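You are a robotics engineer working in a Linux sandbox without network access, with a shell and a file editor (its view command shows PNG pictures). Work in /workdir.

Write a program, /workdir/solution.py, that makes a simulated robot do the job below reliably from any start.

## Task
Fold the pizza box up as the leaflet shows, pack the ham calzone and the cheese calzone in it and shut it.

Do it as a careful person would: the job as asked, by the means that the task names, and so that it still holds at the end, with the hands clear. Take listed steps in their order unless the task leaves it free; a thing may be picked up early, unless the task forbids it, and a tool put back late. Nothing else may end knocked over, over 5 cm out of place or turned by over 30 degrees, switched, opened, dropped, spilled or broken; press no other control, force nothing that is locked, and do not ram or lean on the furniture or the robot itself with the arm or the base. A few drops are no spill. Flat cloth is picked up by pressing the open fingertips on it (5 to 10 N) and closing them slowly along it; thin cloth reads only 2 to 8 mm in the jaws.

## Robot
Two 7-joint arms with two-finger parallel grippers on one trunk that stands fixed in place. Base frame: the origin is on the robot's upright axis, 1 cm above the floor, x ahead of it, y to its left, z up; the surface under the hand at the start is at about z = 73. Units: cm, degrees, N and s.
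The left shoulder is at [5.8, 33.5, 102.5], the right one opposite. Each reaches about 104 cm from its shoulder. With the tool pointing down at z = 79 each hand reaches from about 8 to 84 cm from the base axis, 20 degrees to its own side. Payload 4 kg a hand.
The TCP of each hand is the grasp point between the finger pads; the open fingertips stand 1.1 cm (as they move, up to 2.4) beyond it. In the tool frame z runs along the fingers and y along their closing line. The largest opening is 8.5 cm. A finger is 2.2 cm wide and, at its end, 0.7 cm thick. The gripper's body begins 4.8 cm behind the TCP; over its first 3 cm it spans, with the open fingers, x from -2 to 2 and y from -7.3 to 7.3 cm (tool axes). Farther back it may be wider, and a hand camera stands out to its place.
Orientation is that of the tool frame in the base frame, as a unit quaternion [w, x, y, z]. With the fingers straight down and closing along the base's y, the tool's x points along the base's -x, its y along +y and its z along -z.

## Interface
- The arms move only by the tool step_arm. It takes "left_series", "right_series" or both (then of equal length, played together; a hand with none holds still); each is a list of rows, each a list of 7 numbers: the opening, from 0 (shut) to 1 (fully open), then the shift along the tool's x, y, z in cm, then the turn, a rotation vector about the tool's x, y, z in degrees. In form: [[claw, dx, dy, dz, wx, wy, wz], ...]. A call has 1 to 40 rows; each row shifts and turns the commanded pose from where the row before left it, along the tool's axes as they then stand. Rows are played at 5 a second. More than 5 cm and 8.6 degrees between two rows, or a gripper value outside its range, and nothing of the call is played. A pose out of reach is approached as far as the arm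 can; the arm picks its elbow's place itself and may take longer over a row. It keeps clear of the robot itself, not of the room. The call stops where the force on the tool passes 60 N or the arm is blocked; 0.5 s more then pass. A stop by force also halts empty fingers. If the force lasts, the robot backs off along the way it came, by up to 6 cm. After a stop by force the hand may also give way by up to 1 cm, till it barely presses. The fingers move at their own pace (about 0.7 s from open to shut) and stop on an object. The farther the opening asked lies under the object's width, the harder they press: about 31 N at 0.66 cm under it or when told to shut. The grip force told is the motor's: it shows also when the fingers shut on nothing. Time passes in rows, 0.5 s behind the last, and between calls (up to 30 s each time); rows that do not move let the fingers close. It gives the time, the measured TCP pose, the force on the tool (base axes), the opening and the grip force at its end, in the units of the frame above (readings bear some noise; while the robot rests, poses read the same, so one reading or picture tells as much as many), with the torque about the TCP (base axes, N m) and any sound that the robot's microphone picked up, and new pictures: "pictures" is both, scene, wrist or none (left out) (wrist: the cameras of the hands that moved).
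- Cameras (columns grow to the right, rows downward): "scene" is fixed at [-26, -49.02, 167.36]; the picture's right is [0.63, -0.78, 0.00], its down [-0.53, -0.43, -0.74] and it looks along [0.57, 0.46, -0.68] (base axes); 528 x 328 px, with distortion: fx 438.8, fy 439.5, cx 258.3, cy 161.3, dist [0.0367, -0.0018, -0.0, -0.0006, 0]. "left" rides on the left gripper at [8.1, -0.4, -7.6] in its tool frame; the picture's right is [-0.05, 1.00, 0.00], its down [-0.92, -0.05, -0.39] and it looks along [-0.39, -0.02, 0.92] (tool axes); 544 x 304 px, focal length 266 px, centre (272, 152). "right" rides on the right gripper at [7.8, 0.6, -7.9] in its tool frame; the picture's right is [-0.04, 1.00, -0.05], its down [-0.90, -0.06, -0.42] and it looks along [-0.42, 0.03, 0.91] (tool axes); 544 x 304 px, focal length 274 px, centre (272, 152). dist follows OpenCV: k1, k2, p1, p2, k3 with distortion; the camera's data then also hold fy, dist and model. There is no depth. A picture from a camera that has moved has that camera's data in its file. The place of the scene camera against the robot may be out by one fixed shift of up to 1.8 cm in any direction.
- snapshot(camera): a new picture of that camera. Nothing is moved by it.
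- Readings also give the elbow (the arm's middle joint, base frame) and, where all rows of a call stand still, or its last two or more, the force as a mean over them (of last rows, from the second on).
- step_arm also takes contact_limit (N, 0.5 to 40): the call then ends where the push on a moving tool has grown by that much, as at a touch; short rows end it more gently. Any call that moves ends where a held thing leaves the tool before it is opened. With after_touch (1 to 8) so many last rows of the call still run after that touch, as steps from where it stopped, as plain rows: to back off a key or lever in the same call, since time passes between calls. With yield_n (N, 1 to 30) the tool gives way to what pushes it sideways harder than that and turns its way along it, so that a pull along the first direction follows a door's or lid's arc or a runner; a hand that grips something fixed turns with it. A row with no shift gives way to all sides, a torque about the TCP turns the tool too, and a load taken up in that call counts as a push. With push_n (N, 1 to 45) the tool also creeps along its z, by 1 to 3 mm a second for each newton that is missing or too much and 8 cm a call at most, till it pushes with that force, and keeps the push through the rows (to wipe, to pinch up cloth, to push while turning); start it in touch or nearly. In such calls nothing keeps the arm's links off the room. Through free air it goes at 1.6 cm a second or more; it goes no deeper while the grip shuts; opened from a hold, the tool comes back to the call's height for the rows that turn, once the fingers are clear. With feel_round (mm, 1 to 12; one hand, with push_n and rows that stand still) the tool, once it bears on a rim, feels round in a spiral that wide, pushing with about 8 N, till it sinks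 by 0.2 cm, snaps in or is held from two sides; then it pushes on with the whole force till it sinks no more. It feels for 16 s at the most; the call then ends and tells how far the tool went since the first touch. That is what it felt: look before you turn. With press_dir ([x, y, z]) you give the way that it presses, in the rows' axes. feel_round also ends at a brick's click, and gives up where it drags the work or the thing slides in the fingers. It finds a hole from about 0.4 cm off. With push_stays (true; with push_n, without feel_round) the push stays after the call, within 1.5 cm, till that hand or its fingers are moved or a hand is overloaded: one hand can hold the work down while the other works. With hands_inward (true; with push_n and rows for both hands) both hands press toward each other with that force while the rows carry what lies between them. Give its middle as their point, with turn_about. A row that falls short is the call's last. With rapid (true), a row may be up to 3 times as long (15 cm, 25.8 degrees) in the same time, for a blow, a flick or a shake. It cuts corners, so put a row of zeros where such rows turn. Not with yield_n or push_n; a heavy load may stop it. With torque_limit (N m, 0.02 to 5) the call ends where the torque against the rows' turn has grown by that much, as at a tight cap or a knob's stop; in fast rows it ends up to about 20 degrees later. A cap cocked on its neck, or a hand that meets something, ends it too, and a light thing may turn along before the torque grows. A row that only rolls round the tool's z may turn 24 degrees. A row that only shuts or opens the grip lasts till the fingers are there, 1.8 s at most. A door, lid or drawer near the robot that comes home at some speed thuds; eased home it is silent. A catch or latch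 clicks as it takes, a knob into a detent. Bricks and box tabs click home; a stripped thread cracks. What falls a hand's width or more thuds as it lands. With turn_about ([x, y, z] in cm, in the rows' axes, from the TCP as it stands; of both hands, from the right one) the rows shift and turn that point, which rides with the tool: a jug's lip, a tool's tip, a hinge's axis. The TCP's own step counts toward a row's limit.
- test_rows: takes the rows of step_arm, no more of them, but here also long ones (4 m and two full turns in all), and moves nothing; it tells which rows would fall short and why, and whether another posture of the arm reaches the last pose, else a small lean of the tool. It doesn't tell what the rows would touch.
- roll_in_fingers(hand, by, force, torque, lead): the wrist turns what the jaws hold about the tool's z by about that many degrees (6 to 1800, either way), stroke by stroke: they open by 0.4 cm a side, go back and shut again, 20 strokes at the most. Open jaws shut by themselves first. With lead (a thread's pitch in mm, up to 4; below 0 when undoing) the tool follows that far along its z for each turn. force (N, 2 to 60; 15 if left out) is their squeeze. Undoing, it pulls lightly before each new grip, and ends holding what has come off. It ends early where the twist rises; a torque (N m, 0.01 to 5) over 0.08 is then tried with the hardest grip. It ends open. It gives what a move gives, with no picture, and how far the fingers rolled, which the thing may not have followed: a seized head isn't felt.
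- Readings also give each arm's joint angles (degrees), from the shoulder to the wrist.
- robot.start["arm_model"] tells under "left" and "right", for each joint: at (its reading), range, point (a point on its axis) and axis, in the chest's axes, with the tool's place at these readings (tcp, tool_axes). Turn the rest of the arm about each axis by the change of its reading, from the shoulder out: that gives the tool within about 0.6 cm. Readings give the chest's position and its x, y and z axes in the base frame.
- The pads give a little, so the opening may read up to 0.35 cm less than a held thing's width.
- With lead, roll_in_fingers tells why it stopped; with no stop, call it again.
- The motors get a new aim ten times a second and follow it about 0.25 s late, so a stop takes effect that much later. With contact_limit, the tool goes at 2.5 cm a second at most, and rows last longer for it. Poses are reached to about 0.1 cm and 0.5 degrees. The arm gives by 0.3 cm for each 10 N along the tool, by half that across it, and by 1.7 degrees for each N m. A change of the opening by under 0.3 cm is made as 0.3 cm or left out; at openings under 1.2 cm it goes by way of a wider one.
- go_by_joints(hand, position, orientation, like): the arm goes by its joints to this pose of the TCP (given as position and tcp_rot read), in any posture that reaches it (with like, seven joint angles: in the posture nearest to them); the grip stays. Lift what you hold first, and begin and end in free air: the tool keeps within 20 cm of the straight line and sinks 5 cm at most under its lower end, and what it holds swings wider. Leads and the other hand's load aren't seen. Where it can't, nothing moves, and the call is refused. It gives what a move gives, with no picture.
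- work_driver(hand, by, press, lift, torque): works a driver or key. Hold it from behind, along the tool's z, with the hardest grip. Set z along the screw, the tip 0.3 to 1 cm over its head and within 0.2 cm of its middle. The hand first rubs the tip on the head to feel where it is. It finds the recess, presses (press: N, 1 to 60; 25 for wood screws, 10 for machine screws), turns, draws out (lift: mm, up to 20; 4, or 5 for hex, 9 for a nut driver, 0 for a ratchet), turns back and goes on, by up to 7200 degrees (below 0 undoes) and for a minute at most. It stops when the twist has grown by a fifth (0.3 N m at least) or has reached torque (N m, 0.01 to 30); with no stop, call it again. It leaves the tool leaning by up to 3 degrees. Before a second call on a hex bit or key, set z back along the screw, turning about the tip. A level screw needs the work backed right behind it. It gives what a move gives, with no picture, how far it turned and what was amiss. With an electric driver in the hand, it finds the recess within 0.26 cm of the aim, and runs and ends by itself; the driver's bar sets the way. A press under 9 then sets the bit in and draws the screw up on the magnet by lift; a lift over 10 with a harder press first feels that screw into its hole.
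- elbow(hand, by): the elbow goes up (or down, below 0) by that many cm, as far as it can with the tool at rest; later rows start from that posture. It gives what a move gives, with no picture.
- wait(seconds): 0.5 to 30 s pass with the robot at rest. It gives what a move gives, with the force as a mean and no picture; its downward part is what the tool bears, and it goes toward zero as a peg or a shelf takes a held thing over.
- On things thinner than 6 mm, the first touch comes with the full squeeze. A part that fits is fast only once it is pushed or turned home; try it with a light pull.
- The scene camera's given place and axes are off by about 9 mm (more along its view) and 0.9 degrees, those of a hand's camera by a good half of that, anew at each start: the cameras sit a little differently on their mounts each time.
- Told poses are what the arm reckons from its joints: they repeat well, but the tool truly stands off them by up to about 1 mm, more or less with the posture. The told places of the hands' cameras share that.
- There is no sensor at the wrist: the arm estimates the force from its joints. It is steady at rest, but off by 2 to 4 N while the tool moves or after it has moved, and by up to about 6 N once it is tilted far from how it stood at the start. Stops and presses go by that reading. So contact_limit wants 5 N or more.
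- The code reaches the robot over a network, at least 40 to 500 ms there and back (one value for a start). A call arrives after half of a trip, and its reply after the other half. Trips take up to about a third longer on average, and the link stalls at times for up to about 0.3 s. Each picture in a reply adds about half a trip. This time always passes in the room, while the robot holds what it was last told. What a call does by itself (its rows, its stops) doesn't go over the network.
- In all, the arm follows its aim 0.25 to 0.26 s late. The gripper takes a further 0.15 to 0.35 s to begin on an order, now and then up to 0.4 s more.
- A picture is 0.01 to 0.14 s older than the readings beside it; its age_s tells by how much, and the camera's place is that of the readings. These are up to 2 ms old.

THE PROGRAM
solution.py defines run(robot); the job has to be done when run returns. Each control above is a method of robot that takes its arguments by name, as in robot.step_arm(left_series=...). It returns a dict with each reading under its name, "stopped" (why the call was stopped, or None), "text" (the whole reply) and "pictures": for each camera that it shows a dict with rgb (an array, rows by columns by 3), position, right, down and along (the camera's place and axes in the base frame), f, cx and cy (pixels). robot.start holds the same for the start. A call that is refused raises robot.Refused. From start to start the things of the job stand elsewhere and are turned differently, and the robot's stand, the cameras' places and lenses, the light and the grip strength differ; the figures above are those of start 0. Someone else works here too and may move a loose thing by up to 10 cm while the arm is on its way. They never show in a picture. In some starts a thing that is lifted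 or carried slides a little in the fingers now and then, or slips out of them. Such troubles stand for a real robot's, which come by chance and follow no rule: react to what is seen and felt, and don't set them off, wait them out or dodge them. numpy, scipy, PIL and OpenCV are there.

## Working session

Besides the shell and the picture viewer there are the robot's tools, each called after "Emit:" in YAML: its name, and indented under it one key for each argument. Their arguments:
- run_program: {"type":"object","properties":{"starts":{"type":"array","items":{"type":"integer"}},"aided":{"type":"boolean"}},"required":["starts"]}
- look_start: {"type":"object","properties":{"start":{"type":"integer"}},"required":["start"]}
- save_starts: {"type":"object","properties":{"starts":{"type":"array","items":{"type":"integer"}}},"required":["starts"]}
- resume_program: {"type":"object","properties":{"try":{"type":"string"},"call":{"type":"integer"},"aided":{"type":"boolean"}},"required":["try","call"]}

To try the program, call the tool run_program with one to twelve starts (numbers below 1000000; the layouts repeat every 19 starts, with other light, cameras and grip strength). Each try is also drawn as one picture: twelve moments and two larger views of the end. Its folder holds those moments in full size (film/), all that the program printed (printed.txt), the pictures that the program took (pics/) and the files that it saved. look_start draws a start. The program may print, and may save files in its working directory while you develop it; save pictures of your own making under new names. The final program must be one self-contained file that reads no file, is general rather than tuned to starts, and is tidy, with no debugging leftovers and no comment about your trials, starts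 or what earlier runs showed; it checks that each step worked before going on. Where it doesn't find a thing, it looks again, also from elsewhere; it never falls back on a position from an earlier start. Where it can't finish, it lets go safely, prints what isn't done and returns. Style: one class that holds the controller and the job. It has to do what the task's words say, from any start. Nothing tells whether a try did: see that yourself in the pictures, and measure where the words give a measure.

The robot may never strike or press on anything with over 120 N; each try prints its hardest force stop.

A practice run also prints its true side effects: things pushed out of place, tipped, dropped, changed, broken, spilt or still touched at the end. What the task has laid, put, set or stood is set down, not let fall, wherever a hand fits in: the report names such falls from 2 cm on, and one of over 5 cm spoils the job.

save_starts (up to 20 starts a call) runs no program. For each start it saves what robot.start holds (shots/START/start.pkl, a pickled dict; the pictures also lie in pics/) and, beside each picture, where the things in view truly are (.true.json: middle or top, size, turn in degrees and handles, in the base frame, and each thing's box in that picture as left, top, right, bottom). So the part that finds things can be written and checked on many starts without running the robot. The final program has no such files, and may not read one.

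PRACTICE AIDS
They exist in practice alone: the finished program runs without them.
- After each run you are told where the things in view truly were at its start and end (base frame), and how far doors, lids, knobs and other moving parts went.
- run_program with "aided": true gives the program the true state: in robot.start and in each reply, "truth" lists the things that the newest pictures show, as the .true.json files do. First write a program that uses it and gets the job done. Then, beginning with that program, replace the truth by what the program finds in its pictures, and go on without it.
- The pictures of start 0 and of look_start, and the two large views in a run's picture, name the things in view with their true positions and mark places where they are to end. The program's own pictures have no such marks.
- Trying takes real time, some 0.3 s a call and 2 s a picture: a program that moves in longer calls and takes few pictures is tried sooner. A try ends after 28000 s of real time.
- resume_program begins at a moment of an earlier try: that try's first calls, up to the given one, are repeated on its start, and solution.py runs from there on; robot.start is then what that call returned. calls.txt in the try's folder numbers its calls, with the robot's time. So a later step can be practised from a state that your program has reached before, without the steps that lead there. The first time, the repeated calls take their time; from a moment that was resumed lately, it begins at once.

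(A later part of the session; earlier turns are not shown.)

```bash
cd /workdir && cat src/00_head.py src/10_init.py src/70_job.py
```

```text
"""Folds a pizza box from its blank, packs two calzones in it and shuts it.

One hand pins the card to the table while the other raises a panel by its edge and
bends it well past upright, so that it stays up after springing back.

Units are cm, degrees and N. The box frame has its origin on the table under the middle
of the box's floor, y toward the lid, x to the right and z up.
"""
from contextlib import suppress
from functools import partial
from itertools import chain, product
from types import SimpleNamespace

import cv2
import numpy as np
from scipy.ndimage import gaussian_filter, grey_erosion
from scipy.spatial.transform import Rotation

X, Y, Z = np.eye(3)
HANDS = ("left", "right")
OTHER = {"left": "right", "right": "left"}

# The arms: link lengths, joint senses and the joint angles that a plan may use.
UPPER_ARM, FOREARM, WRIST_TO_TCP = 42.08, 31.43, 30.95
JOINT_SENSE = {"left": np.array([-1, 1, 1, 1, 1, 1, 1]), "right": np.array([1, 1, -1, 1, -1, 1, -1])}
JOINT_LIMIT = np.array([105, 118, 160, 139, 160, 110, 163])
JOINT_GIVE, TIP_GIVE = 7.8e-6, 0.0355
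PIN_FORCE, PIN_REACH = 38, 69
AWKWARD = 7
SWIVELS = np.array([-45, -30, -15, 0, 15, 30, 45])

# The gripper: its stroke, the end face of the shut fingers and balls (x, y, z, radius) that cover it.
JAW_STROKE, FINGER_WIDTH, FINGER_THICKNESS, TIP = 8.5, 2.2, 0.68, 2.4
TIP_CORNER = FINGER_WIDTH / 2, FINGER_THICKNESS
HAND_BALLS = np.array([
    (0, 0, 1.3, 1.3), (0, 0, -1, 1.7), (0, 1.5, -3.5, 2), (0, -1.5, -3.5, 2), (0, 4.1, -7, 2.4), (0, -4.1, -7, 2.4),
    (0, 0, -8, 3.8), (0, 0, -11.5, 4), (0, 0, -16, 4.6), (0, 0, -21, 4.6), (8, 0, -9, 2.7), (-4, 0, -11, 2.5),
    (5.5, 2.5, -15.5, 2.7), (5.5, -2.5, -15.5, 2.7), (0, 0, -26, 4.7), (0, 0, -31, 5.2)])
RADII = np.r_[HAND_BALLS[:, 3], 4.5, 4.5, 4.5, 4.8, 6, 5.3, 5.3, 5.5]
WRIST_BALL, ELBOW_BALL = 14, 20
ROOM_RADII = RADII + 3 * (np.arange(len(RADII)) == ELBOW_BALL)

# The blank: half the floor's width, panel lengths and where the lid's creases lie.
CARD, CREASE_TORQUE = 0.3, 28
HALF, WALL, WALL_TOP, INNER_WALL = 7.65, 4.3, 0.7, 4.0
EAR_CREASE, FRONT_EAR, BACK_EAR = 7.33, 5.4, 4.86
LID_HALF, LID_END, WING, FLAP = 7.2, 26.26, 3.4, 3.4
LID, FRONT = LID_END - HALF - WALL, WALL + WALL_TOP + INNER_WALL
FRONT_PINS = [(x, y, CARD, abs(x) / 8) for x, y in ((0, 3.5), (3, 3), (-3, 3), (0, 1))]

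# The creases in the leaflet's order: the angle at which each comes to rest, and the least that will do.
STAGES = [{"side-1": (94, 78), "side1": (94, 78)},
          {"ear-1-1": (85, 62), "ear1-1": (85, 62), "ear-11": (85, 62), "ear11": (85, 62)},
          {"front": (43, 28)}, {"top": (38, 20)}, {"inner": (90, 70)},
          {"wing-1": (91, 84), "wing1": (91, 84), "flap": (57, 42)}, {"back": (22, 12)}, {"lid": (23, 10)}]
RESTS = {name: rest for stage in STAGES for name, (rest, _) in stage.items()}
FOLLOWERS = {"side-1": {"ear-1-1": -43, "ear-11": -43}, "side1": {"ear1-1": -43, "ear11": -43},
             "ear-11": {"side-1": 84}, "ear11": {"side1": 84}, "top": {"front": 32}, "lid": {"back": 46},
             "inner": {"side-1": 90, "side1": 90, "ear-1-1": 90, "ear1-1": 90, "front": 90, "top": 90}}
OUTCOMES = {"side-1": {"side-1": range(0, 96, 3), "ear-1-1": (0, -43), "ear-11": (0, -43)},
            "side1": {"side1": range(0, 96, 3), "ear1-1": (0, -43), "ear11": (0, -43)},
            "top": {"front": range(15, 60, 4), "top": range(0, 60, 6)},
            "inner": {"front": range(25, 75, 5), "top": (35, 50), "inner": (0, 35)},
            "lid": {"back": range(10, 65, 4), "lid": range(0, 55, 6)},
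            "shut": {"back": range(36, 91, 10), "lid": range(21, 82, 6), "flap": (58, 87)}}
TRAY_STEPS, LID_STEPS = list(RESTS)[:9], list(RESTS)[9:] + ["shut"]

# The other things: heights that the arms keep above, a calzone's outline and changes of colour that mark edges.
TABLE, STOVE_HEIGHT, POT_HEIGHT, LEAFLET_HEIGHT, LEAFLET_LEAN = 74.0, 23, 43, 27, 15
BOARD, CALZONE_HEIGHT = 1.0, 2.5
CALZONE = np.c_[[0, 2.5, 4.7, 5.1, 4.7, 3.6, 1.95, 0, -1.95, -3.6, -4.7, -5.1, -4.7, -2.5, 0],
                [-2.35, -2.3, -2.05, -1.5, 0, 1.2, 2.05, 2.35, 2.05, 1.2, 0, -1.5, -2.05, -2.3, -2.35], np.zeros(15)]
BERTHS, PERCHED = np.array([(-2.9, 0.4, CARD), (2.9, 0.4, CARD)]), 1.9
BRIGHTER, WARMER = np.array([0.2, 0.4, 0.4]), np.array([1.0, 0, -1])


def cos(angle):
    return np.cos(np.radians(angle))


def sin(angle):
    return np.sin(np.radians(angle))


def norm(vectors):
    return np.linalg.norm(vectors, axis=-1)


def unit(vectors):
    return vectors / np.maximum(norm(vectors), 1e-9)[..., None]


def bearing(vectors):
    """The directions of vectors as seen from above."""
    return np.degrees(np.arctan2(vectors[..., 1], vectors[..., 0]))


def turn(axis, angles):
    """Rotation matrices about an axis."""
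    vectors = np.radians(angles)[..., None] * np.asarray(axis, float)
    return Rotation.from_rotvec(vectors.reshape(-1, 3)).as_matrix().reshape(vectors.shape + (3,))


def attitude(heading, lean=0, toward=0):
    """Tool axes with the fingers down, the camera on the side of `heading` and the wrist leaning `toward`."""
    return turn([-sin(toward), cos(toward), 0], lean) @ turn(Z, heading) @ np.diag([1.0, -1, -1])


def attitudes(headings, towards, leans=(14, 28)):
    """Choices of tool axes, upright or leaning, each with a cost."""
    return [(attitude(heading, lean, toward), lean / 14) for heading in headings
            for lean, toward in [(0, 0), *product(leans, towards)]]


def face_normal(outline):
    return unit(np.cross(outline, np.roll(outline, -1, 0)).sum(0))


def along_line(corners, spacing):
    """Evenly spaced points on a chain of straight lines."""
    corners = np.asarray(corners, float)
    parts = [np.linspace(a, b, int(norm(b - a) / spacing) + 1, endpoint=False) for a, b in zip(corners, corners[1:])]
    return np.vstack(parts + [corners[-1:]])


class PizzaBoxPacker:
    """The controller and the job. A step that cannot be done raises RuntimeError."""

    def __init__(self, robot):
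        self.robot, self.reading = robot, robot.start
        chest = np.array(robot.start["chest position"])
        self.shoulder = {"left": chest + (6, 33, 0), "right": chest + (6, -33, 0)}
        self.aim = {hand: self.pose(hand) for hand in HANDS}
        self.opening = {hand: min(robot.start[hand + "_width"], JAW_STROKE) for hand in HANDS}
        self.pinning, self.gripping, self.relief, self.clicks = None, None, Z * 3, 0
        self.sought, self.shunned = {}, []
        self.packed, self.loose, self.berths, self.slipped_at = [], [], [], None
        self.cameras, self.mounts = {}, {camera: np.zeros(6) for camera in ("scene", *HANDS)}
        for hand, (place, axes) in self.aim.items():
            picture = robot.start["pictures"][hand]
            self.cameras[hand] = (picture["position"] - place) @ axes, unit(picture["along"] @ axes + 0.45 * Z)
        self.table, self.table_middle, self.table_edges = TABLE, None, np.zeros((0, 4))
        self.obstacles, self.patches = {}, []
        self.box, self.folds = np.zeros(3), dict.fromkeys(RESTS, 0.0)
        points, _, out, _ = self.rims(self.folds)
        self.cut = np.isinf(self.first_hit(self.panels(self.folds).values(), Z * 99, points + 0.05 * out))


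    # ---- Packing ----

    @staticmethod
    def rim_of(place, yaw):
        return place + CALZONE @ turn(Z, -yaw)

    def carry_poses(self, calzone, berth, grip, spin, high):
        """The calzone's places and yaws on its way into the box, and the poses of the hand that holds it."""
        start, goal = calzone.place, self.to_base(berth + Z * 0.1)
        level = max(self.table + high, start[2] + 4.5)
        aloft = [(np.r_[(start + (goal - start) * part)[:2], level], part) for part in np.linspace(0, 1, 7)]
        way = [(place, calzone.yaw + spin * part) for place, part in
               [(start + Z * 9, 0), (start, 0), *aloft, (goal + Z * 4, 1), (goal, 1)]]
        tips = (np.clip(4 * grip[0, 2], -0.6, 0.6), 0, 0.2 + abs(grip[2, :2]) @ (FINGER_WIDTH / 2, 2.4))
        return way, [self.jaws(self.to_box(place + turn(Z, yaw) @ tips), turn(Z, yaw - self.box[2]) @ grip, 4.5)[:2]
                     for place, yaw in way]

    def plan_carry(self, calzone, berth):
        """Plans a grip across the calzone and a way into the box that touches neither card nor other food."""
        others = [other for other in self.packed + self.loose if other is not calzone]
        food = np.reshape([self.rim_of(other.place, other.yaw) for other in others], (-1, 3))
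        card, strokes = self.to_base(self.card_points(self.folds)), []
        for heading, lean, yaw, high in product((0, 180), range(-36, 37, 9), (90, 270), (5.6, 22)):
            spin = (self.box[2] + yaw - calzone.yaw + 180) % 360 - 180
            tag = attitude(heading, lean), spin, high
            way, poses = self.carry_poses(calzone, berth, *tag)
            balls = np.array([place + HAND_BALLS[:, :3] @ axes.T for place, axes in poses])
            swept = np.vstack([self.rim_of(*each) for each in way[2:-2]])
            hand_gap = self.gap(balls, np.vstack([card, food + Z * 2]), 0.6, first=2).min()
            if hand_gap > 0 and norm(swept[:, None] - card).min() > 1:
                strokes.append((poses, abs(lean) / 10 + abs(spin) / 120 + high / 4, tag))
        plan = self.plan_solo(strokes)
        fingers = calzone.place + np.outer((-3.4, 3.4), turn(Z, calzone.yaw) @ Y)
        plan.cost += 10 * max(0, 2 - norm(fingers[:, None] - food).min(initial=9))
        plan.calzone, plan.berth = calzone, berth
        return plan

    def plan_packing(self):
        """Prefers the nearer calzone and the farther berth, so that neither calzone passes over the other."""
        def rank(plan):
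            start = self.to_box(plan.calzone.place)
            return plan.cost + norm(start) / 2 - norm(start - plan.berth) / 4

        return min((self.plan_carry(*pair) for pair in product(self.loose, self.berths or BERTHS)), key=rank)

    def take_softly(self, hand, place, axes):
        """Takes the calzone at its foot, where it is widest, with the least squeeze that lifts it."""
        self.descend(hand, (place + Z * 3, axes))
        if self.touches(hand, (place + Z * 0.3, axes), 0.3):
            raise RuntimeError("the fingers do not fit round a calzone")
        self.set_jaws(hand, 5.4)
        any(self.touches(hand, (place - Z * deep, axes), 0.08) for deep in (0.9, 1.8))
        self.gripping, place = hand, self.aim[hand][0] + Z * 0.22
        for width in (4.44, 4.3, 4.16):
            for slack in (0.96, 0.64, 0.32, 0):
                self.glide(hand, [(place, axes, width + slack)])
            any(self.glide(hand, [(place + Z * 0.8, axes)], pace=0.15) for _ in range(3))
            if np.mean([self.robot.wait(seconds=0.5)[hand + "_finger_force"] for _ in range(4)]) > 0.7:
                return
            self.touches(hand, (place + Z * 0.1, axes), 0.15)
        raise RuntimeError("the fingers get no hold of a calzone")

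    def pack_one(self, plan):
        self.take_places(plan)
        hand, calzone, (grip, spin, high) = plan.hand, plan.calzone, plan.tag
        self.set_jaws(hand, 6.1)
        if calzone.place[2] > self.table + PERCHED:
            near = self.find_perched(self.view(hand), calzone.place)
        else:
            near = self.find_calzones(self.view(hand), calzone.place, 1, least=0.33)
        if not near or cos(near[0].yaw - calzone.yaw) < 0.96:
            raise RuntimeError("a calzone is not where it was")
        seen = max(near[0], calzone, key=lambda each: each.score)
        spin += (calzone.yaw - seen.yaw + 180) % 360 - 180
        _, grasp, *way, goal = self.carry_poses(seen, plan.berth, grip, spin, high)[1]
        self.take_softly(hand, *grasp)
        while not self.glide(hand, way, pace=1):
            self.slipped_at = self.pose(hand)[0] - Z * 4
            way = way[np.argmin([norm(place - self.pose(hand)[0]) for place, _ in way]):]
        self.touches(hand, goal, 0.3)
        self.let_go()
        self.glide(hand, way[-1:], pace=1)
        self.shunned.clear()

    def draw_nearer(self):
        """Draws a calzone over the board with a finger if it lies too far off to be taken. Returns whether it did."""
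        def distance(calzone):
            return min(norm((calzone.place - shoulder)[:2]) for shoulder in self.shoulder.values())

        calzone = min(self.loose, key=distance)
        if distance(calzone) < 73 or self.plan_packing().cost < AWKWARD:
            return False
        middle = min(self.patches, key=lambda patch: norm(patch - calzone.place), default=calzone.place)
        start, rim = self.to_box(calzone.place), self.to_box(self.rim_of(calzone.place, calzone.yaw))
        pull = (self.to_box(middle - 4 * X) - start) * (1, 1, 0)
        back = start - unit(pull) * ((start - rim) @ unit(pull)).max()
        points = [back + pull * part - unit(pull) * gap + Z * high
                  for part, gap, high in ((0, 2, 8), (0, 2, 0.5), (1, 0, 0.5), (1, 2, 0.5), (1, 2, 8))]
        choices = attitudes(bearing(pull) + np.array([90, 270]), range(0, 360, 30), (14, 28, 40))
        plan = self.plan_solo([([self.finger(point, axes, unit(pull)) for point in points], cost, None)
                               for axes, cost in choices])
        if plan.cost < np.inf:
            self.take_places(plan)
            self.descend(plan.hand, *plan.poses[1:])
        return plan.cost < np.inf

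    def loose_calzones(self, wanted):
        """Looks where food fell or lay, and then all over the table, for calzones outside the box."""
        if self.slipped_at is not None:
            perched = self.find_perched(self.look(HANDS, self.slipped_at, 28), self.slipped_at)
            if perched:
                return perched
            self.slipped_at = None
        for headings in (None, (0, 180), (90, 270)):
            if headings:
                self.find_food([self.look(HANDS, self.table_middle, 52, headings)])
            found = []
            for patch in self.patches:
                view = self.look(HANDS, patch, 34)
                self.find_food([view])
                for calzone in self.find_calzones(view, patch, 16):
                    calzone.place[2] -= BOARD * (self.distance(calzone.place, "board") > 0)
                    outside = abs(self.to_box(calzone.place)[:2]).max() > HALF and self.on_table(calzone.place)
                    if outside and all(norm(calzone.place - other.place) > 4 for other in found):
                        found.append(calzone)
            if len(found) >= wanted or found and headings:
                return sorted(found, key=lambda calzone: -calzone.score)[:wanted]
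        raise RuntimeError("a calzone cannot be found")

    def packed_calzones(self):
        """The calzones in the box, from the better of two pictures, since the fingers hide a part of each."""
        views = self.inspect(), self.look(HANDS, self.to_base(-Y), 40)
        return max((self.find_calzones(view, self.to_base(Z * CARD), 6) for view in views),
                   key=lambda found: sum(calzone.score for calzone in found))

    def pack(self):
        """Brings each calzone to a berth in the box; one that has fallen across both berths is laid anew first."""
        trouble = "they do not come to lie in the box"
        for _ in range(12):
            self.packed = self.packed_calzones()
            if len(self.packed) > 1:
                return
            spans = [self.to_box(self.rim_of(each.place, each.yaw))[:, 0] for each in self.packed]
            self.berths = [berth for berth in BERTHS if all(max(xs * np.sign(berth[0])) < 0.1 for xs in spans)]
            try:
                self.loose = self.loose_calzones(2 - len(self.packed)) if self.berths else self.packed
                if not (self.berths and (self.draw_nearer() or self.make_reachable(["pack"], ["shut"]))):
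                    self.pack_one(self.plan_packing())
            except RuntimeError as error:
                trouble = self.note(error)
        raise RuntimeError(f"the calzones are not packed: {trouble}")

    # ---- The job ----

    def survey(self, pictures):
        """Finds the blank and the room, and calibrates the hand cameras on the blank and on a touch of it."""
        views = [self.view(camera, pictures.get(camera)) for camera in (*HANDS, "scene")]
        for some in views[:2], views[2:]:
            self.table, self.mounts = TABLE, {camera: np.zeros(6) for camera in self.mounts}
            if self.find_box(some, self.likely_poses(some), calibrate=True, table_doubt=1) > 0.65:
                break
        else:
            raise RuntimeError("the blank cannot be found")
        left, wall = self.find_wall(views[:1] if pictures else views)
        self.obstacles = {"wall": np.array([wall]), "unexplored": np.array([(*Z, self.table + STOVE_HEIGHT)])}
        self.table_middle = self.to_base((0, 0, 0)) + turn(Z, left) @ (self.box[:2] @ wall[:2] - wall[3] - 34, -6, 0)
        views = [self.look(["left"], self.table_middle, 52, [left + angle]) for angle in (90, 0)]
        if self.fit_box(views, calibrate=True, table_doubt=1) < 0.75:
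            raise RuntimeError("the blank does not lie still")
        self.find_room(views)
        middle = self.to_base(6 * Y)
        views += [self.look(["left"], middle, 36, (-30, 0)), self.look(["right"], middle, 36)]
        self.perform(self.touch_blank())
        if self.fit_box(views, calibrate=True) < 0.75 or min(self.fit_box([view]) for view in views[::-1]) < 0.65:
            raise RuntimeError("the blank does not lie still")
        self.find_room(views)

    def touch_blank(self):
        """Feels how high the table is."""
        spots = [y for y in (-5, 0, 10, 20) if self.on_table(self.to_base(y * Y), 2)]
        strokes = [([self.finger((0, y, high), attitude(heading)) for high in (10, -1.5)], abs(y) / 10, None)
                   for heading, y in product(range(0, 360, 45), spots)]
        plan = self.plan_solo(strokes)
        hand, _ = yield plan
        place, axes = plan.poses[1]
        self.glide(hand, [(place + Z * 3.5, axes)])
        if self.glide(hand, [(place, axes)], pace=0.15, contact_limit=6):
            raise RuntimeError("the finger does not reach the table")
        self.table = self.pose(hand)[0][2] - TIP - CARD

    def step(self, name):
        steps = {"top": self.crease_top, "front": self.raise_front, "inner": self.roll_inner_wall,
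                 "flap": self.raise_flap, "back": self.crease_back, "lid": self.raise_back,
                 "pack": lambda: iter([self.plan_packing()]), "shut": self.shut_lid}
        for sx in (-1, 1):
            steps |= {f"side{sx}": partial(self.raise_side, sx), f"wing{sx}": partial(self.raise_wing, sx)}
            steps |= {f"ear{sx}{sy}": partial(self.turn_ear, sx, sy) for sy in (-1, 1)}
        return steps[name]()

    def perform(self, step, plan=None):
        plan = plan or next(step)
        self.take_places(plan)
        self.track_box(HANDS if plan.pin else [plan.hand])
        with suppress(StopIteration):
            step.send((plan.hand, plan.tag))
        self.free_hands()
        self.shunned.clear()

    def note(self, error):
        """Marks the postures that led to an error, so that the next try prefers others. Returns the error."""
        self.shunned.append(self.sought)
        return error

    def after(self, name):
        """The fold angles that a step is expected to leave."""
        if name not in RESTS:
            return dict.fromkeys(self.folds, 90.0) if name == "shut" else self.folds
        return self.folds | {name: RESTS[name]} | FOLLOWERS.get(name, {})

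    def effort(self, due, later, box, limit=np.inf):
        """How awkward the steps that are due, and a little the later ones, would be with the box at this pose."""
        kept, self.box, effort = (self.box, self.folds), box, 0
        for name in due + later:
            if effort < limit:
                cost, self.folds = next(self.step(name)).cost, self.after(name)
                effort = max(effort, cost) if name in due else effort + np.clip(cost - AWKWARD + 1, 0, 1)
        self.box, self.folds = kept
        return effort

    def slides(self, spot):
        """Yields ways to slide the box, with their tolls: short ones first that bring a box point in easy reach."""
        card = np.vstack([along_line(outline, 3) for outline in self.panels(self.folds).values()])
        middle = np.array([(0, (card[:, 1].min() + card[:, 1].max()) / 2, 0)])
        moves = np.moveaxis(np.mgrid[-30:17:2, -36:25:2, -220:221:10], 0, -1)
        boxes = self.box + moves + self.to_base(middle) - self.spread(self.box + moves * Z, middle)[..., 0, :]
        points = self.spread(boxes, card)
        clearances = self.distance(points).min(-1)
        free = (clearances > 1.2) & self.on_table(self.spread(boxes, np.array([(0, -3, 0), (0, 7, 0)])), 4).all(-1)
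        steps = norm(np.moveaxis(np.mgrid[-1:2, -1:2, -1:2], 0, -1)) * 0.06
        tolls = np.where(moves.any(-1), 99.0, 0)
        for _ in range(45):
            onward = grey_erosion(tolls, structure=-steps, mode="nearest") + np.maximum(3 - clearances, 0) / 30
            tolls = np.where(free, np.minimum(tolls, onward), tolls)
        reach = np.max([norm((self.spread(boxes, spot[None]) - self.shoulder[hand])[..., 0, :2]) for hand in HANDS], 0)
        ranks = tolls + np.maximum(reach - 60, 0) / 4 + np.maximum(5 - clearances, 0) / 2
        ranks += 12 * (~self.on_table(points)).mean(-1)
        padded = np.pad(tolls, 1, constant_values=99)
        while ranks.min() < 99:
            cells = [np.unravel_index(ranks.argmin(), ranks.shape)]
            while tolls[cells[-1]]:
                near = padded[tuple(slice(i, i + 3) for i in cells[-1])] + np.where(steps, steps, 99)
                cells.append(tuple(np.add(cells[-1], np.unravel_index(near.argmin(), near.shape)) - 1))
            yield np.array([boxes[cell] for cell in cells[::-1]]), tolls[cells[0]]
            ranks += 2 * np.exp(-norm((moves - moves[cells[0]]) / (5, 5, 20)) ** 2)

    def make_reachable(self, due, later):
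        """Slides the box elsewhere if a step that is due would be awkward where it lies. Returns whether it did."""
        if self.effort(due, [], self.box) < AWKWARD:
            return False
        self.find_food([self.look(HANDS, patch, 40) for patch in self.patches or [self.table_middle]])
        best, best_way = self.effort(due, later, self.box), None
        spot = Y * (-3 if due[0] in TRAY_STEPS else 17 if due[0] in LID_STEPS[:3] else 3)
        for tries, (way, toll) in enumerate(self.slides(spot)):
            if tries > (12 if best < AWKWARD else 50):
                break
            if next(self.slide_box(way)).cost < AWKWARD:
                effort = self.effort(due, later, way[-1], best - toll) + toll
                if effort < best:
                    best, best_way = effort, way
        if best_way is not None:
            self.perform(self.slide_box(best_way))
            self.inspect()
        return best_way is not None

    def fold(self, stage):
        """Folds the creases of one stage, the handiest first, until all are seen to stand."""
        trouble = "it springs back too far"
        for attempts_left in range(7, -1, -1):
            todo = [name for name, (_, least) in stage.items() if self.folds[name] < least]
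            if not todo:
                return
            if not attempts_left:
                raise RuntimeError(f"the box is not folded ({', '.join(todo)}): {trouble}")
            phase = TRAY_STEPS if todo[0] in TRAY_STEPS else LID_STEPS
            later = phase[phase.index(list(stage)[-1]) + 1:]
            try:
                if max(self.folds["side-1"], self.folds["side1"]) > 70:
                    self.make_reachable(todo, later)
                while todo:
                    steps = {name: self.step(name) for name in todo}
                    plans = {name: next(step) for name, step in steps.items()}
                    name = min(plans, key=lambda each: plans[each].cost)
                    self.perform(steps[name], plans[name])
                    self.folds = self.after(name)
                    todo.remove(name)
            except RuntimeError as error:
                trouble = self.note(error)
            self.inspect(stage)

    def shut(self):
        """Shuts the lid, and tries anew as long as a calzone can be seen or the lid stands ajar."""
        opened = self.folds
        for _ in range(5):
            trouble = None
            try:
                self.make_reachable(["shut"], [])
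                self.perform(self.step("shut"))
            except RuntimeError as error:
                trouble = self.note(error)
            self.folds = dict(opened)
            if self.find_calzones(self.look(HANDS, self.to_base(-2 * Y), 40), self.to_base(Z * CARD), 12):
                self.inspect(["lid"])
                continue
            self.folds = self.after("shut")
            self.inspect(["shut"])
            if not trouble and self.folds["back"] + self.folds["lid"] > 172:
                return
        raise RuntimeError(f"the lid is not shut: {trouble or 'it springs open'}")

    def do_job(self):
        try:
            self.survey(self.robot.start["pictures"])
        except RuntimeError as error:
            self.note(error)
            self.survey({})
        for stage in STAGES:
            self.fold(stage)
        self.pack()
        self.shut()


def run(robot):
    packer = PizzaBoxPacker(robot)
    try:
        packer.do_job()
    except (RuntimeError, robot.Refused) as error:
        print(f"The job is not done: {error}.")
        with suppress(RuntimeError, robot.Refused):
            packer.free_hands()
```

```bash
cd /workdir && cat src/40_fold.py
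```

```text
    # ---- Folding: each step yields its plan, and goes on once the hands have taken their places ----

    def plan_stroke(self, points, choices, spots, support, **after):
        """Plans a stroke through box points. The `support` point has to lie on the table."""
        strokes = [([self.finger(point, axes) for point in points], cost, axes)
                   for axes, cost in choices if self.on_table(self.to_base(support))]
        return self.plan_pair(strokes, self.pin_choices(spots, [self.folds, self.folds | after]))

    def at_crease(self, crease, out, axes):
        """Two ways to name a pose of the finger's leading rim: by distance and height, or behind a tilted panel."""
        axes = turn(np.cross(out, Z), 2) @ axes

        def at(far, high):
            return self.finger(np.r_[crease, high] + out * far, axes, -out)

        def behind(angle, radius):
            return at(radius * cos(angle) + CARD / 2 * sin(angle), radius * sin(angle) + CARD / 2 * (1 - cos(angle)))

        return at, behind

    def follow_holder(self):
        """The pinned box goes along where the holding hand gives way."""
        place, axes = self.pose(self.pinning)
        shift = (place - self.aim[self.pinning][0]) * (1, 1, 0)
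        self.box, self.aim[self.pinning] = self.box + shift, (place, axes)

    def lift_edge(self, hand, at, length):
        """Bears on a flat panel's edge and leads it up by friction, time and again, until the finger gets below it.

        A long panel is pushed only lightly on the way up, lest it buckle at its other creases.
        """
        def pressing(radius, angle, force, depth=0.1):
            place, axes = at(radius * cos(angle), radius * sin(angle) - depth)
            push = turn(np.cross(out, Z), angle) @ (Z * CREASE_TORQUE / length * min(angle / 20, 1) - out * force)
            return place + give @ push, axes

        out, give, flat = at(1, 0)[0] - at(0, 0)[0], self.give(hand), 0
        for vigour in (1, 1, 1.15, 1.3, 1.5, 1.5):
            idle, force, depth = self.force(hand), min(480 / length ** 2, 18) * vigour, 0.22 * vigour ** 2
            beside = [at(length + 0.7, high) for high in (0.8, -depth)]
            self.stroke(hand, [*beside, pressing(length, 0, max(force, 16), depth)], rest=1)
            self.follow_holder()
            reach = (self.pose(hand)[0] - at(0, 0)[0]) @ out
            if (self.force(hand) - idle) @ (out - Z / 2) < 5:
                if flat or vigour > 1.4:
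                    return
                continue
            below = reach < flat - 0.25
            self.stroke(hand, [pressing(reach, angle, force) for angle in range(0, 41 if below else 61, 10)])
            if below:
                return
            flat = max(flat, reach)
            self.stroke(hand, [at(length * 0.7, length * 0.9), at(length + 0.7, length * 0.55)])
        raise RuntimeError("the finger finds no hold on the card's edge")

    def raise_panel(self, name, crease, out, length, peak, spots):
        """Lifts a flat panel until the finger gets behind it, then bends it over to `peak` degrees."""
        keys = (length + 2, 8), (length + 2, 0), (length / 2 * cos(peak), max(length * sin(peak), 1.5))
        heading = bearing(out)
        overhangs = not self.on_table(self.to_base(np.r_[crease, 0] + out * (length + 1)), 1)
        choices = [(axes, cost + AWKWARD * overhangs)
                   for axes, cost in attitudes((heading, heading + 180), (heading - 90, heading + 90))]
        hand, axes = yield self.plan_stroke([np.r_[crease, high] + out * far for far, high in keys], choices, spots,
                                            np.r_[crease, 0] + out, **{name: min(peak, 80)})
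        at, behind = self.at_crease(crease, out, axes)
        self.descend(hand, at(length + 1, 6.5), at(length + 1, 1.5))
        self.lift_edge(hand, at, length)
        self.glide(hand, [behind(angle, length - 0.9) for angle in np.linspace(45, peak, 9)], 0.5, 10, contact_limit=40)
        self.stroke(hand, [*(behind(angle, length - 0.6) for angle in np.linspace(min(peak, 150), 70, 5)),
                           at(length / 2, max(length + 1.5, 7))])

    def raise_side(self, sx):
        spots = [(-sx * x, y, CARD, abs(y) / 4) for x, y in ((4.5, 0), (4.5, 3.5), (4.5, -3.5), (2.5, 0))]
        return self.raise_panel(f"side{sx}", (sx * HALF, 0), sx * X, WALL, 185, spots)

    def raise_wing(self, sx):
        spots = [(-sx * x, 20 + y, CARD, abs(y) / 4) for x, y in ((4, 0), (4, 3), (4, -3.5), (2.5, 0))]
        return self.raise_panel(f"wing{sx}", (sx * LID_HALF, 20), sx * X, WING, 177, spots)

    def raise_flap(self):
        spots = [(x, 15, CARD, abs(x) / 4) for x in (-3, -1.5, 0, 1.5, 3)]
        return self.raise_panel("flap", (0, LID_END), Y, FLAP, 112, spots)

    def turn_ear(self, sx, sy):
        """Sweeps an ear round the end of its side wall into the box."""
        keys = np.array([(12, 6.5, 8), (12, 6.5, 1.2), (8, 10.5, 1.2), (5, 5, 1.2)]) * (sx, sy, 1)
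        spots = [(-sx * x, -sy * y, CARD, 0) for x, y in ((4.5, 0), (4, 4), (0, 4), (4, -3), (-3, 4))]
        choices = attitudes(range(0, 360, 90), range(0, 360, 90), [14])
        hand, axes = yield self.plan_stroke(keys, choices, spots, (0, 0, 0))

        def behind(angle, high=1.2, gap=0.0):
            facing, along, _ = turn(Z, -angle) * (sx, sy, 1)
            gap += CARD / 2 + abs(facing @ axes)[:2] @ TIP_CORNER + 3 * max(facing @ axes[:, 2], 0)
            return self.jaws((sx * 7.75, sy * EAR_CREASE, high) + 3.2 * along + gap * facing, axes, 0)

        self.descend(hand, behind(-60, 6.5, 1.5), behind(-60, gap=1.5))
        self.glide(hand, [behind(angle) for angle in np.linspace(-60, 155, 15)], pace=0.8, rest=6)
        self.glide(hand, [*(behind(angle) for angle in np.linspace(155, 80, 5)), behind(80, 7)], pace=1.2)

    def raise_front(self):
        return self.raise_panel("front", (0, -HALF), -Y, FRONT, 90, FRONT_PINS)

    def astride(self, outer, inner, axes):
        """The pose and opening that put the fingertips on two (y, z) points, a little toward the camera's side."""
        span, (y, z) = np.subtract(inner, outer), np.add(inner, outer) / 2
        middle = 2 * axes[0, 0], y, z + abs(axes[2, 0]) * FINGER_WIDTH / 2
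        return self.jaws(middle, turn(X, np.degrees(np.arctan2(span[1], span[0]))) @ axes, norm(span))

    def plan_astride(self, keys, points=()):
        """Plans a stroke of the open jaws across the front wall, after one of the shut fingers through `points`."""
        strokes = [([self.finger(point, axes) for point in points] + [self.astride(*tips, axes) for tips in keys],
                    cost, axes) for heading in (0, 180) for axes, cost in attitudes([heading], [heading], (12, 24))]
        spots = [(x, y + 1, z, cost) for x, y, z, cost in FRONT_PINS]
        return self.plan_pair(strokes, self.pin_choices(spots, [self.folds]))

    def crease_top(self):
        """Pinches the upright front down to the wall's top and swings the wall out, which breaks that crease alone."""
        def pinching(angle):
            tip = -HALF - WALL * cos(angle), CARD + (WALL - 0.15) * sin(angle)
            return self.astride(tip, tip, axes)

        lead = [((-16.5, high), (-9, high)) for high in (10, 3.5)]
        for angle, inner in ((40, -8.6), (55, -8.4), (70, -7.5), (90, -6.5)):
            lead.append(((-HALF - 0.3 - FRONT * cos(angle), FRONT * sin(angle) - 2), (inner, FRONT * sin(angle) - 2)))
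        lead.append(((-8.2, WALL + CARD + 0.2), (-6.9, WALL + CARD + 0.2)))
        hand, axes = yield self.plan_astride([lead[0], lead[-1], ((-12, 1), (-12, 1))])
        self.set_jaws(hand, 7.5)
        self.descend(hand, *(self.astride(*tips, axes) for tips in lead))
        self.gripping = hand
        self.stroke(hand, [pinching(90)], rest=5)
        if self.reading[hand + "_width"] < 0.05:
            raise RuntimeError("the jaws miss the front wall")
        self.stroke(hand, [pinching(angle) for angle in range(80, 0, -15)], rest=8)
        self.stroke(hand, [pinching(angle) for angle in (20, 35, 48)])
        self.let_go()
        self.rise(hand, 10)

    def roll_inner_wall(self):
        """Presses the ears down, rolls the inner wall over them between the jaws and rocks it until its tabs click."""
        def rock(*tilts):
            for tilt in tilts:
                width, high = self.reading[hand + "_width"], 0.9 + abs(axes[2, 0]) * FINGER_WIDTH / 2
                middle = 2 * axes[0, 0], -7.8 + width / 2 + min(tilt, 0) * 0.03, high
                self.stroke(hand, [self.jaws(middle, turn(X, tilt) @ axes, width)[:2]], pace=0.3, rest=1)

        shut = (-16, 10), (-16, 5), (-11.7, 6.2), (-9.3, 6.8), (-7, 6.6), (-5.2, 5.6), (-4.3, 4.8)
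        outer = (-9.5, 5.6), (-9.3, 3.3), (-7.8, 2.7), (-7.9, 2.1), (-8, 1.3), (-8, 0.7)
        inner = (-4, 4.7), (-3.9, 4.2), (-3.7, 3.8), (-4.1, 2.2), (-4.7, 1.3), (-5.4, 0.7)
        keys = list(zip(shut + outer, shut + inner))
        on_ears = [(sx * x, -7.4, z) for sx in (-1, 1) for x, z in ((5, 10), (6.9, 5.4), (5, 4.15), (5, 10))]
        hand, axes = yield self.plan_astride([keys[i] for i in (0, 7, 9, 12)], on_ears[:3:2] + on_ears[6:7])
        self.stroke(hand, [self.finger(point, axes) for point in on_ears], limit=25)
        self.clicks = 0
        self.stroke(hand, [self.astride(*tips, axes) for tips in keys], limit=25)
        self.gripping = hand
        self.set_jaws(hand, 0)
        if self.reading[hand + "_width"] > 3.4:
            raise RuntimeError("the inner wall does not go over the ears")
        for _ in range(8):
            rock(-8, 10)
            if self.clicks:
                break
        else:
            raise RuntimeError("the tabs do not click home")
        self.folds = self.after("inner")
        rock(-8, 10, 0)
        self.let_go()
        self.withdraw(hand)
        top, top_axes = self.finger((0, -7.3, WALL + CARD), axes)
        press = [(top + shift, top_axes) for shift in (Z * 2.5, 0, self.give(hand) @ Z * -36)]
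        self.glide(hand, press, pace=0.4, contact_limit=38)

    @staticmethod
    def on_lid(back, lid, far, deep):
        """The box point that lies `far` along the lid and `deep` on its inner side, for these fold angles."""
        return (0, HALF, CARD / 2) + turn(X, back) @ (Y * WALL + turn(X, lid) @ (0, far, deep))

    def behind_lid(self, back, lid, short):
        """The place for the rim of an upright finger that bears on the lid's outer side, `short` of its end."""
        overhangs = back + lid < 90
        return self.on_lid(back, lid, LID - short * (not overhangs), -CARD / 2) - Z * short * overhangs

    def crease_back(self):
        """Takes a wing in the jaws and swings the lid and the back wall up as one piece."""
        def holding(sx, axes, angle, back_off=0.0):
            axes = turn(X, min(angle, 40)) @ axes
            point = self.on_lid(angle, 0, 6.7, 1.2) + X * sx * (LID_HALF + 0.05) - axes[:, 2] * back_off
            return self.jaws(point, axes, 0)[:2]

        grips = [(sx, attitude(heading, lean, 90)) for sx, heading, lean in product((-1, 1), (90, 270), (10, 20))]
        strokes = [([holding(*grip, *key) for key in ((0, 7), (0,), (55,), (30, 6))], 0, grip) for grip in grips]
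        spots = [(x, y, CARD, 0) for x, y in product((-3.5, 0, 3.5), (-2.5, 1))]
        hand, (sx, axes) = yield self.plan_pair(strokes, self.pin_choices(spots, [self.folds | {"back": 90}]))
        self.set_jaws(hand, 2.5)
        self.descend(hand, holding(sx, axes, 0, 6), holding(sx, axes, 0))
        self.gripping = hand
        self.set_jaws(hand, 0)
        self.glide(hand, [holding(sx, axes, angle) for angle in np.linspace(0, 55, 12)], rest=5)
        self.glide(hand, [holding(sx, axes, angle) for angle in np.linspace(55, 27, 6)])
        self.let_go()
        self.glide(hand, [holding(sx, axes, 27, 7)])

    def raise_back(self):
        """Pushes the lid from behind until the back wall stands and the lid's own crease is broken."""
        def behind(axes, angle, short, off=0.0):
            return self.finger(self.behind_lid(min(angle, 90), max(angle - 90, 0), short) + Y * off, axes, -Y)

        keys = (20, -8, 3), (20, 3.5, 3), (90, 2), (140, 2)
        strokes = [([behind(axes, *key) for key in keys], cost, axes) for axes, cost in attitudes((90, 270), (0, 180))]
        spots = [(x, -7.6, WALL + CARD, abs(x) / 8) for x in (-3, 0, 3)]
        hand, axes = yield self.plan_pair(strokes, self.pin_choices(spots, [self.folds | {"back": 90, "lid": 50}]))
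        self.descend(hand, behind(axes, *keys[1]))
        push = [behind(axes, angle, np.interp(angle, (20, 60), (3.5, 2))) for angle in range(20, 141, 5)]
        self.glide(hand, push, pace=1, rest=10)
        self.glide(hand, [*(behind(axes, angle, 2) for angle in range(130, 50, -10)), behind(axes, 55, -6)], pace=1.5)

    def shut_lid(self):
        """The rear jaw leads the lid down, the front jaw bends the flap in and the other hand backs the box."""
        angles = along_line([(self.folds["back"], self.folds["lid"]), (88, 44), (89, 66)], 6)
        rears = [self.behind_lid(back, lid, 2.7)[1:] for back, lid in angles]
        lead = [(rear - (7, 0), rear) for rear in (rears[0] + (2.5, 8), rears[0] + (2.5, 0), *rears)]
        fronts = (-7.3, 9.7), (-7.1, 8.2), (-6.4, 7.1), (-6, 6.3), (-6.15, 5), (-7.2, 5), (-8.2, 5.2)
        rears = (66, 3.5), (67, 4), (69, 4.5), (72, 4.5), (81, 4.5), (87, 4.2), (87, 4.2)
        tuck = [(front, self.behind_lid(90, *rear)[1:]) for front, rear in zip(fronts, rears)]
        at_edge = not self.on_table(self.to_base(self.panels(self.folds)["floor"]), 2.5).all()
        strokes = [([self.astride(*tips, axes) for tips in (*lead[:2], lead[-1], *tuck[::3])],
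                    cost + AWKWARD * at_edge, axes) for axes, cost in attitudes((0, 180), (0, 180))]
        stops = [([self.finger(point, turn(X, -3) @ axes, -Y) for point in ((0, 9.4, 11), (0, 7.4, 3.4))],
                  cost / 2, None) for axes, cost in attitudes((90, 270), range(0, 181, 45))]
        plan = self.plan_pair(strokes, self.stacked(stops), alone=2)
        backing, plan.pin = getattr(plan, "pin", None), None
        hand, axes = yield plan
        backer, (hover, (stop, stop_axes)), back_off = OTHER[hand], backing.poses, turn(Z, self.box[2]) @ Y * 2
        self.set_jaws(hand, 7)
        try:
            self.stroke(hand, [self.astride(*tips, axes) for tips in lead], limit=20)
            self.folds = self.folds | {"back": 90, "lid": 66}
            if not self.try_travel(backer, hover, backing.swivel):
                raise RuntimeError("the hand finds no way behind the box")
            self.descend(backer, (stop + back_off, stop_axes), (stop, stop_axes))
            self.stroke(hand, [self.astride(*tips, axes) for tips in tuck], pace=0.25, rest=3, limit=25)
        except RuntimeError:
            self.set_jaws(hand, 7)
            self.rise(hand, 21)
            raise
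        self.folds = self.after("shut")
        self.withdraw(hand)
        self.stroke(hand, [self.finger((0, -4.5, WALL + CARD + high), axes) for high in (3, 0.1)], rest=5, limit=30)
        self.glide(backer, [(stop + back_off, stop_axes)], pace=0.8)

    def slide_box(self, way):
        """Takes a side wall in the jaws and slides the box over the table through a chain of poses."""
        def holding(sx, axes):
            place, axes = self.finger((sx * (HALF + 0.15), 0, 1.2), axes)
            place, axes = self.to_box(place), turn(Z, -self.box[2]) @ axes
            poses = list(zip(self.spread(way, place[None])[:, 0], turn(Z, way[:, 2]) @ axes))
            return [(poses[0][0] + Z * 7, poses[0][1]), *poses, (poses[-1][0] + Z * 7, poses[-1][1])]

        strokes = [(holding(sx, axes), cost, (sx, axes)) for sx in (-1, 1) if self.folds[f"side{sx}"] > 70
                   for axes, cost in attitudes((90, 270), (90, 270), [20])]
        hand, grip = yield self.plan_solo(strokes)
        way[0] = self.box
        poses = holding(*grip)
        self.set_jaws(hand, 2.5)
        self.descend(hand, *poses[:2])
        self.gripping = hand
        self.set_jaws(hand, 0)
        self.glide(hand, poses[2:-1], pace=0.8, rest=2)
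        self.box = way[-1]
```

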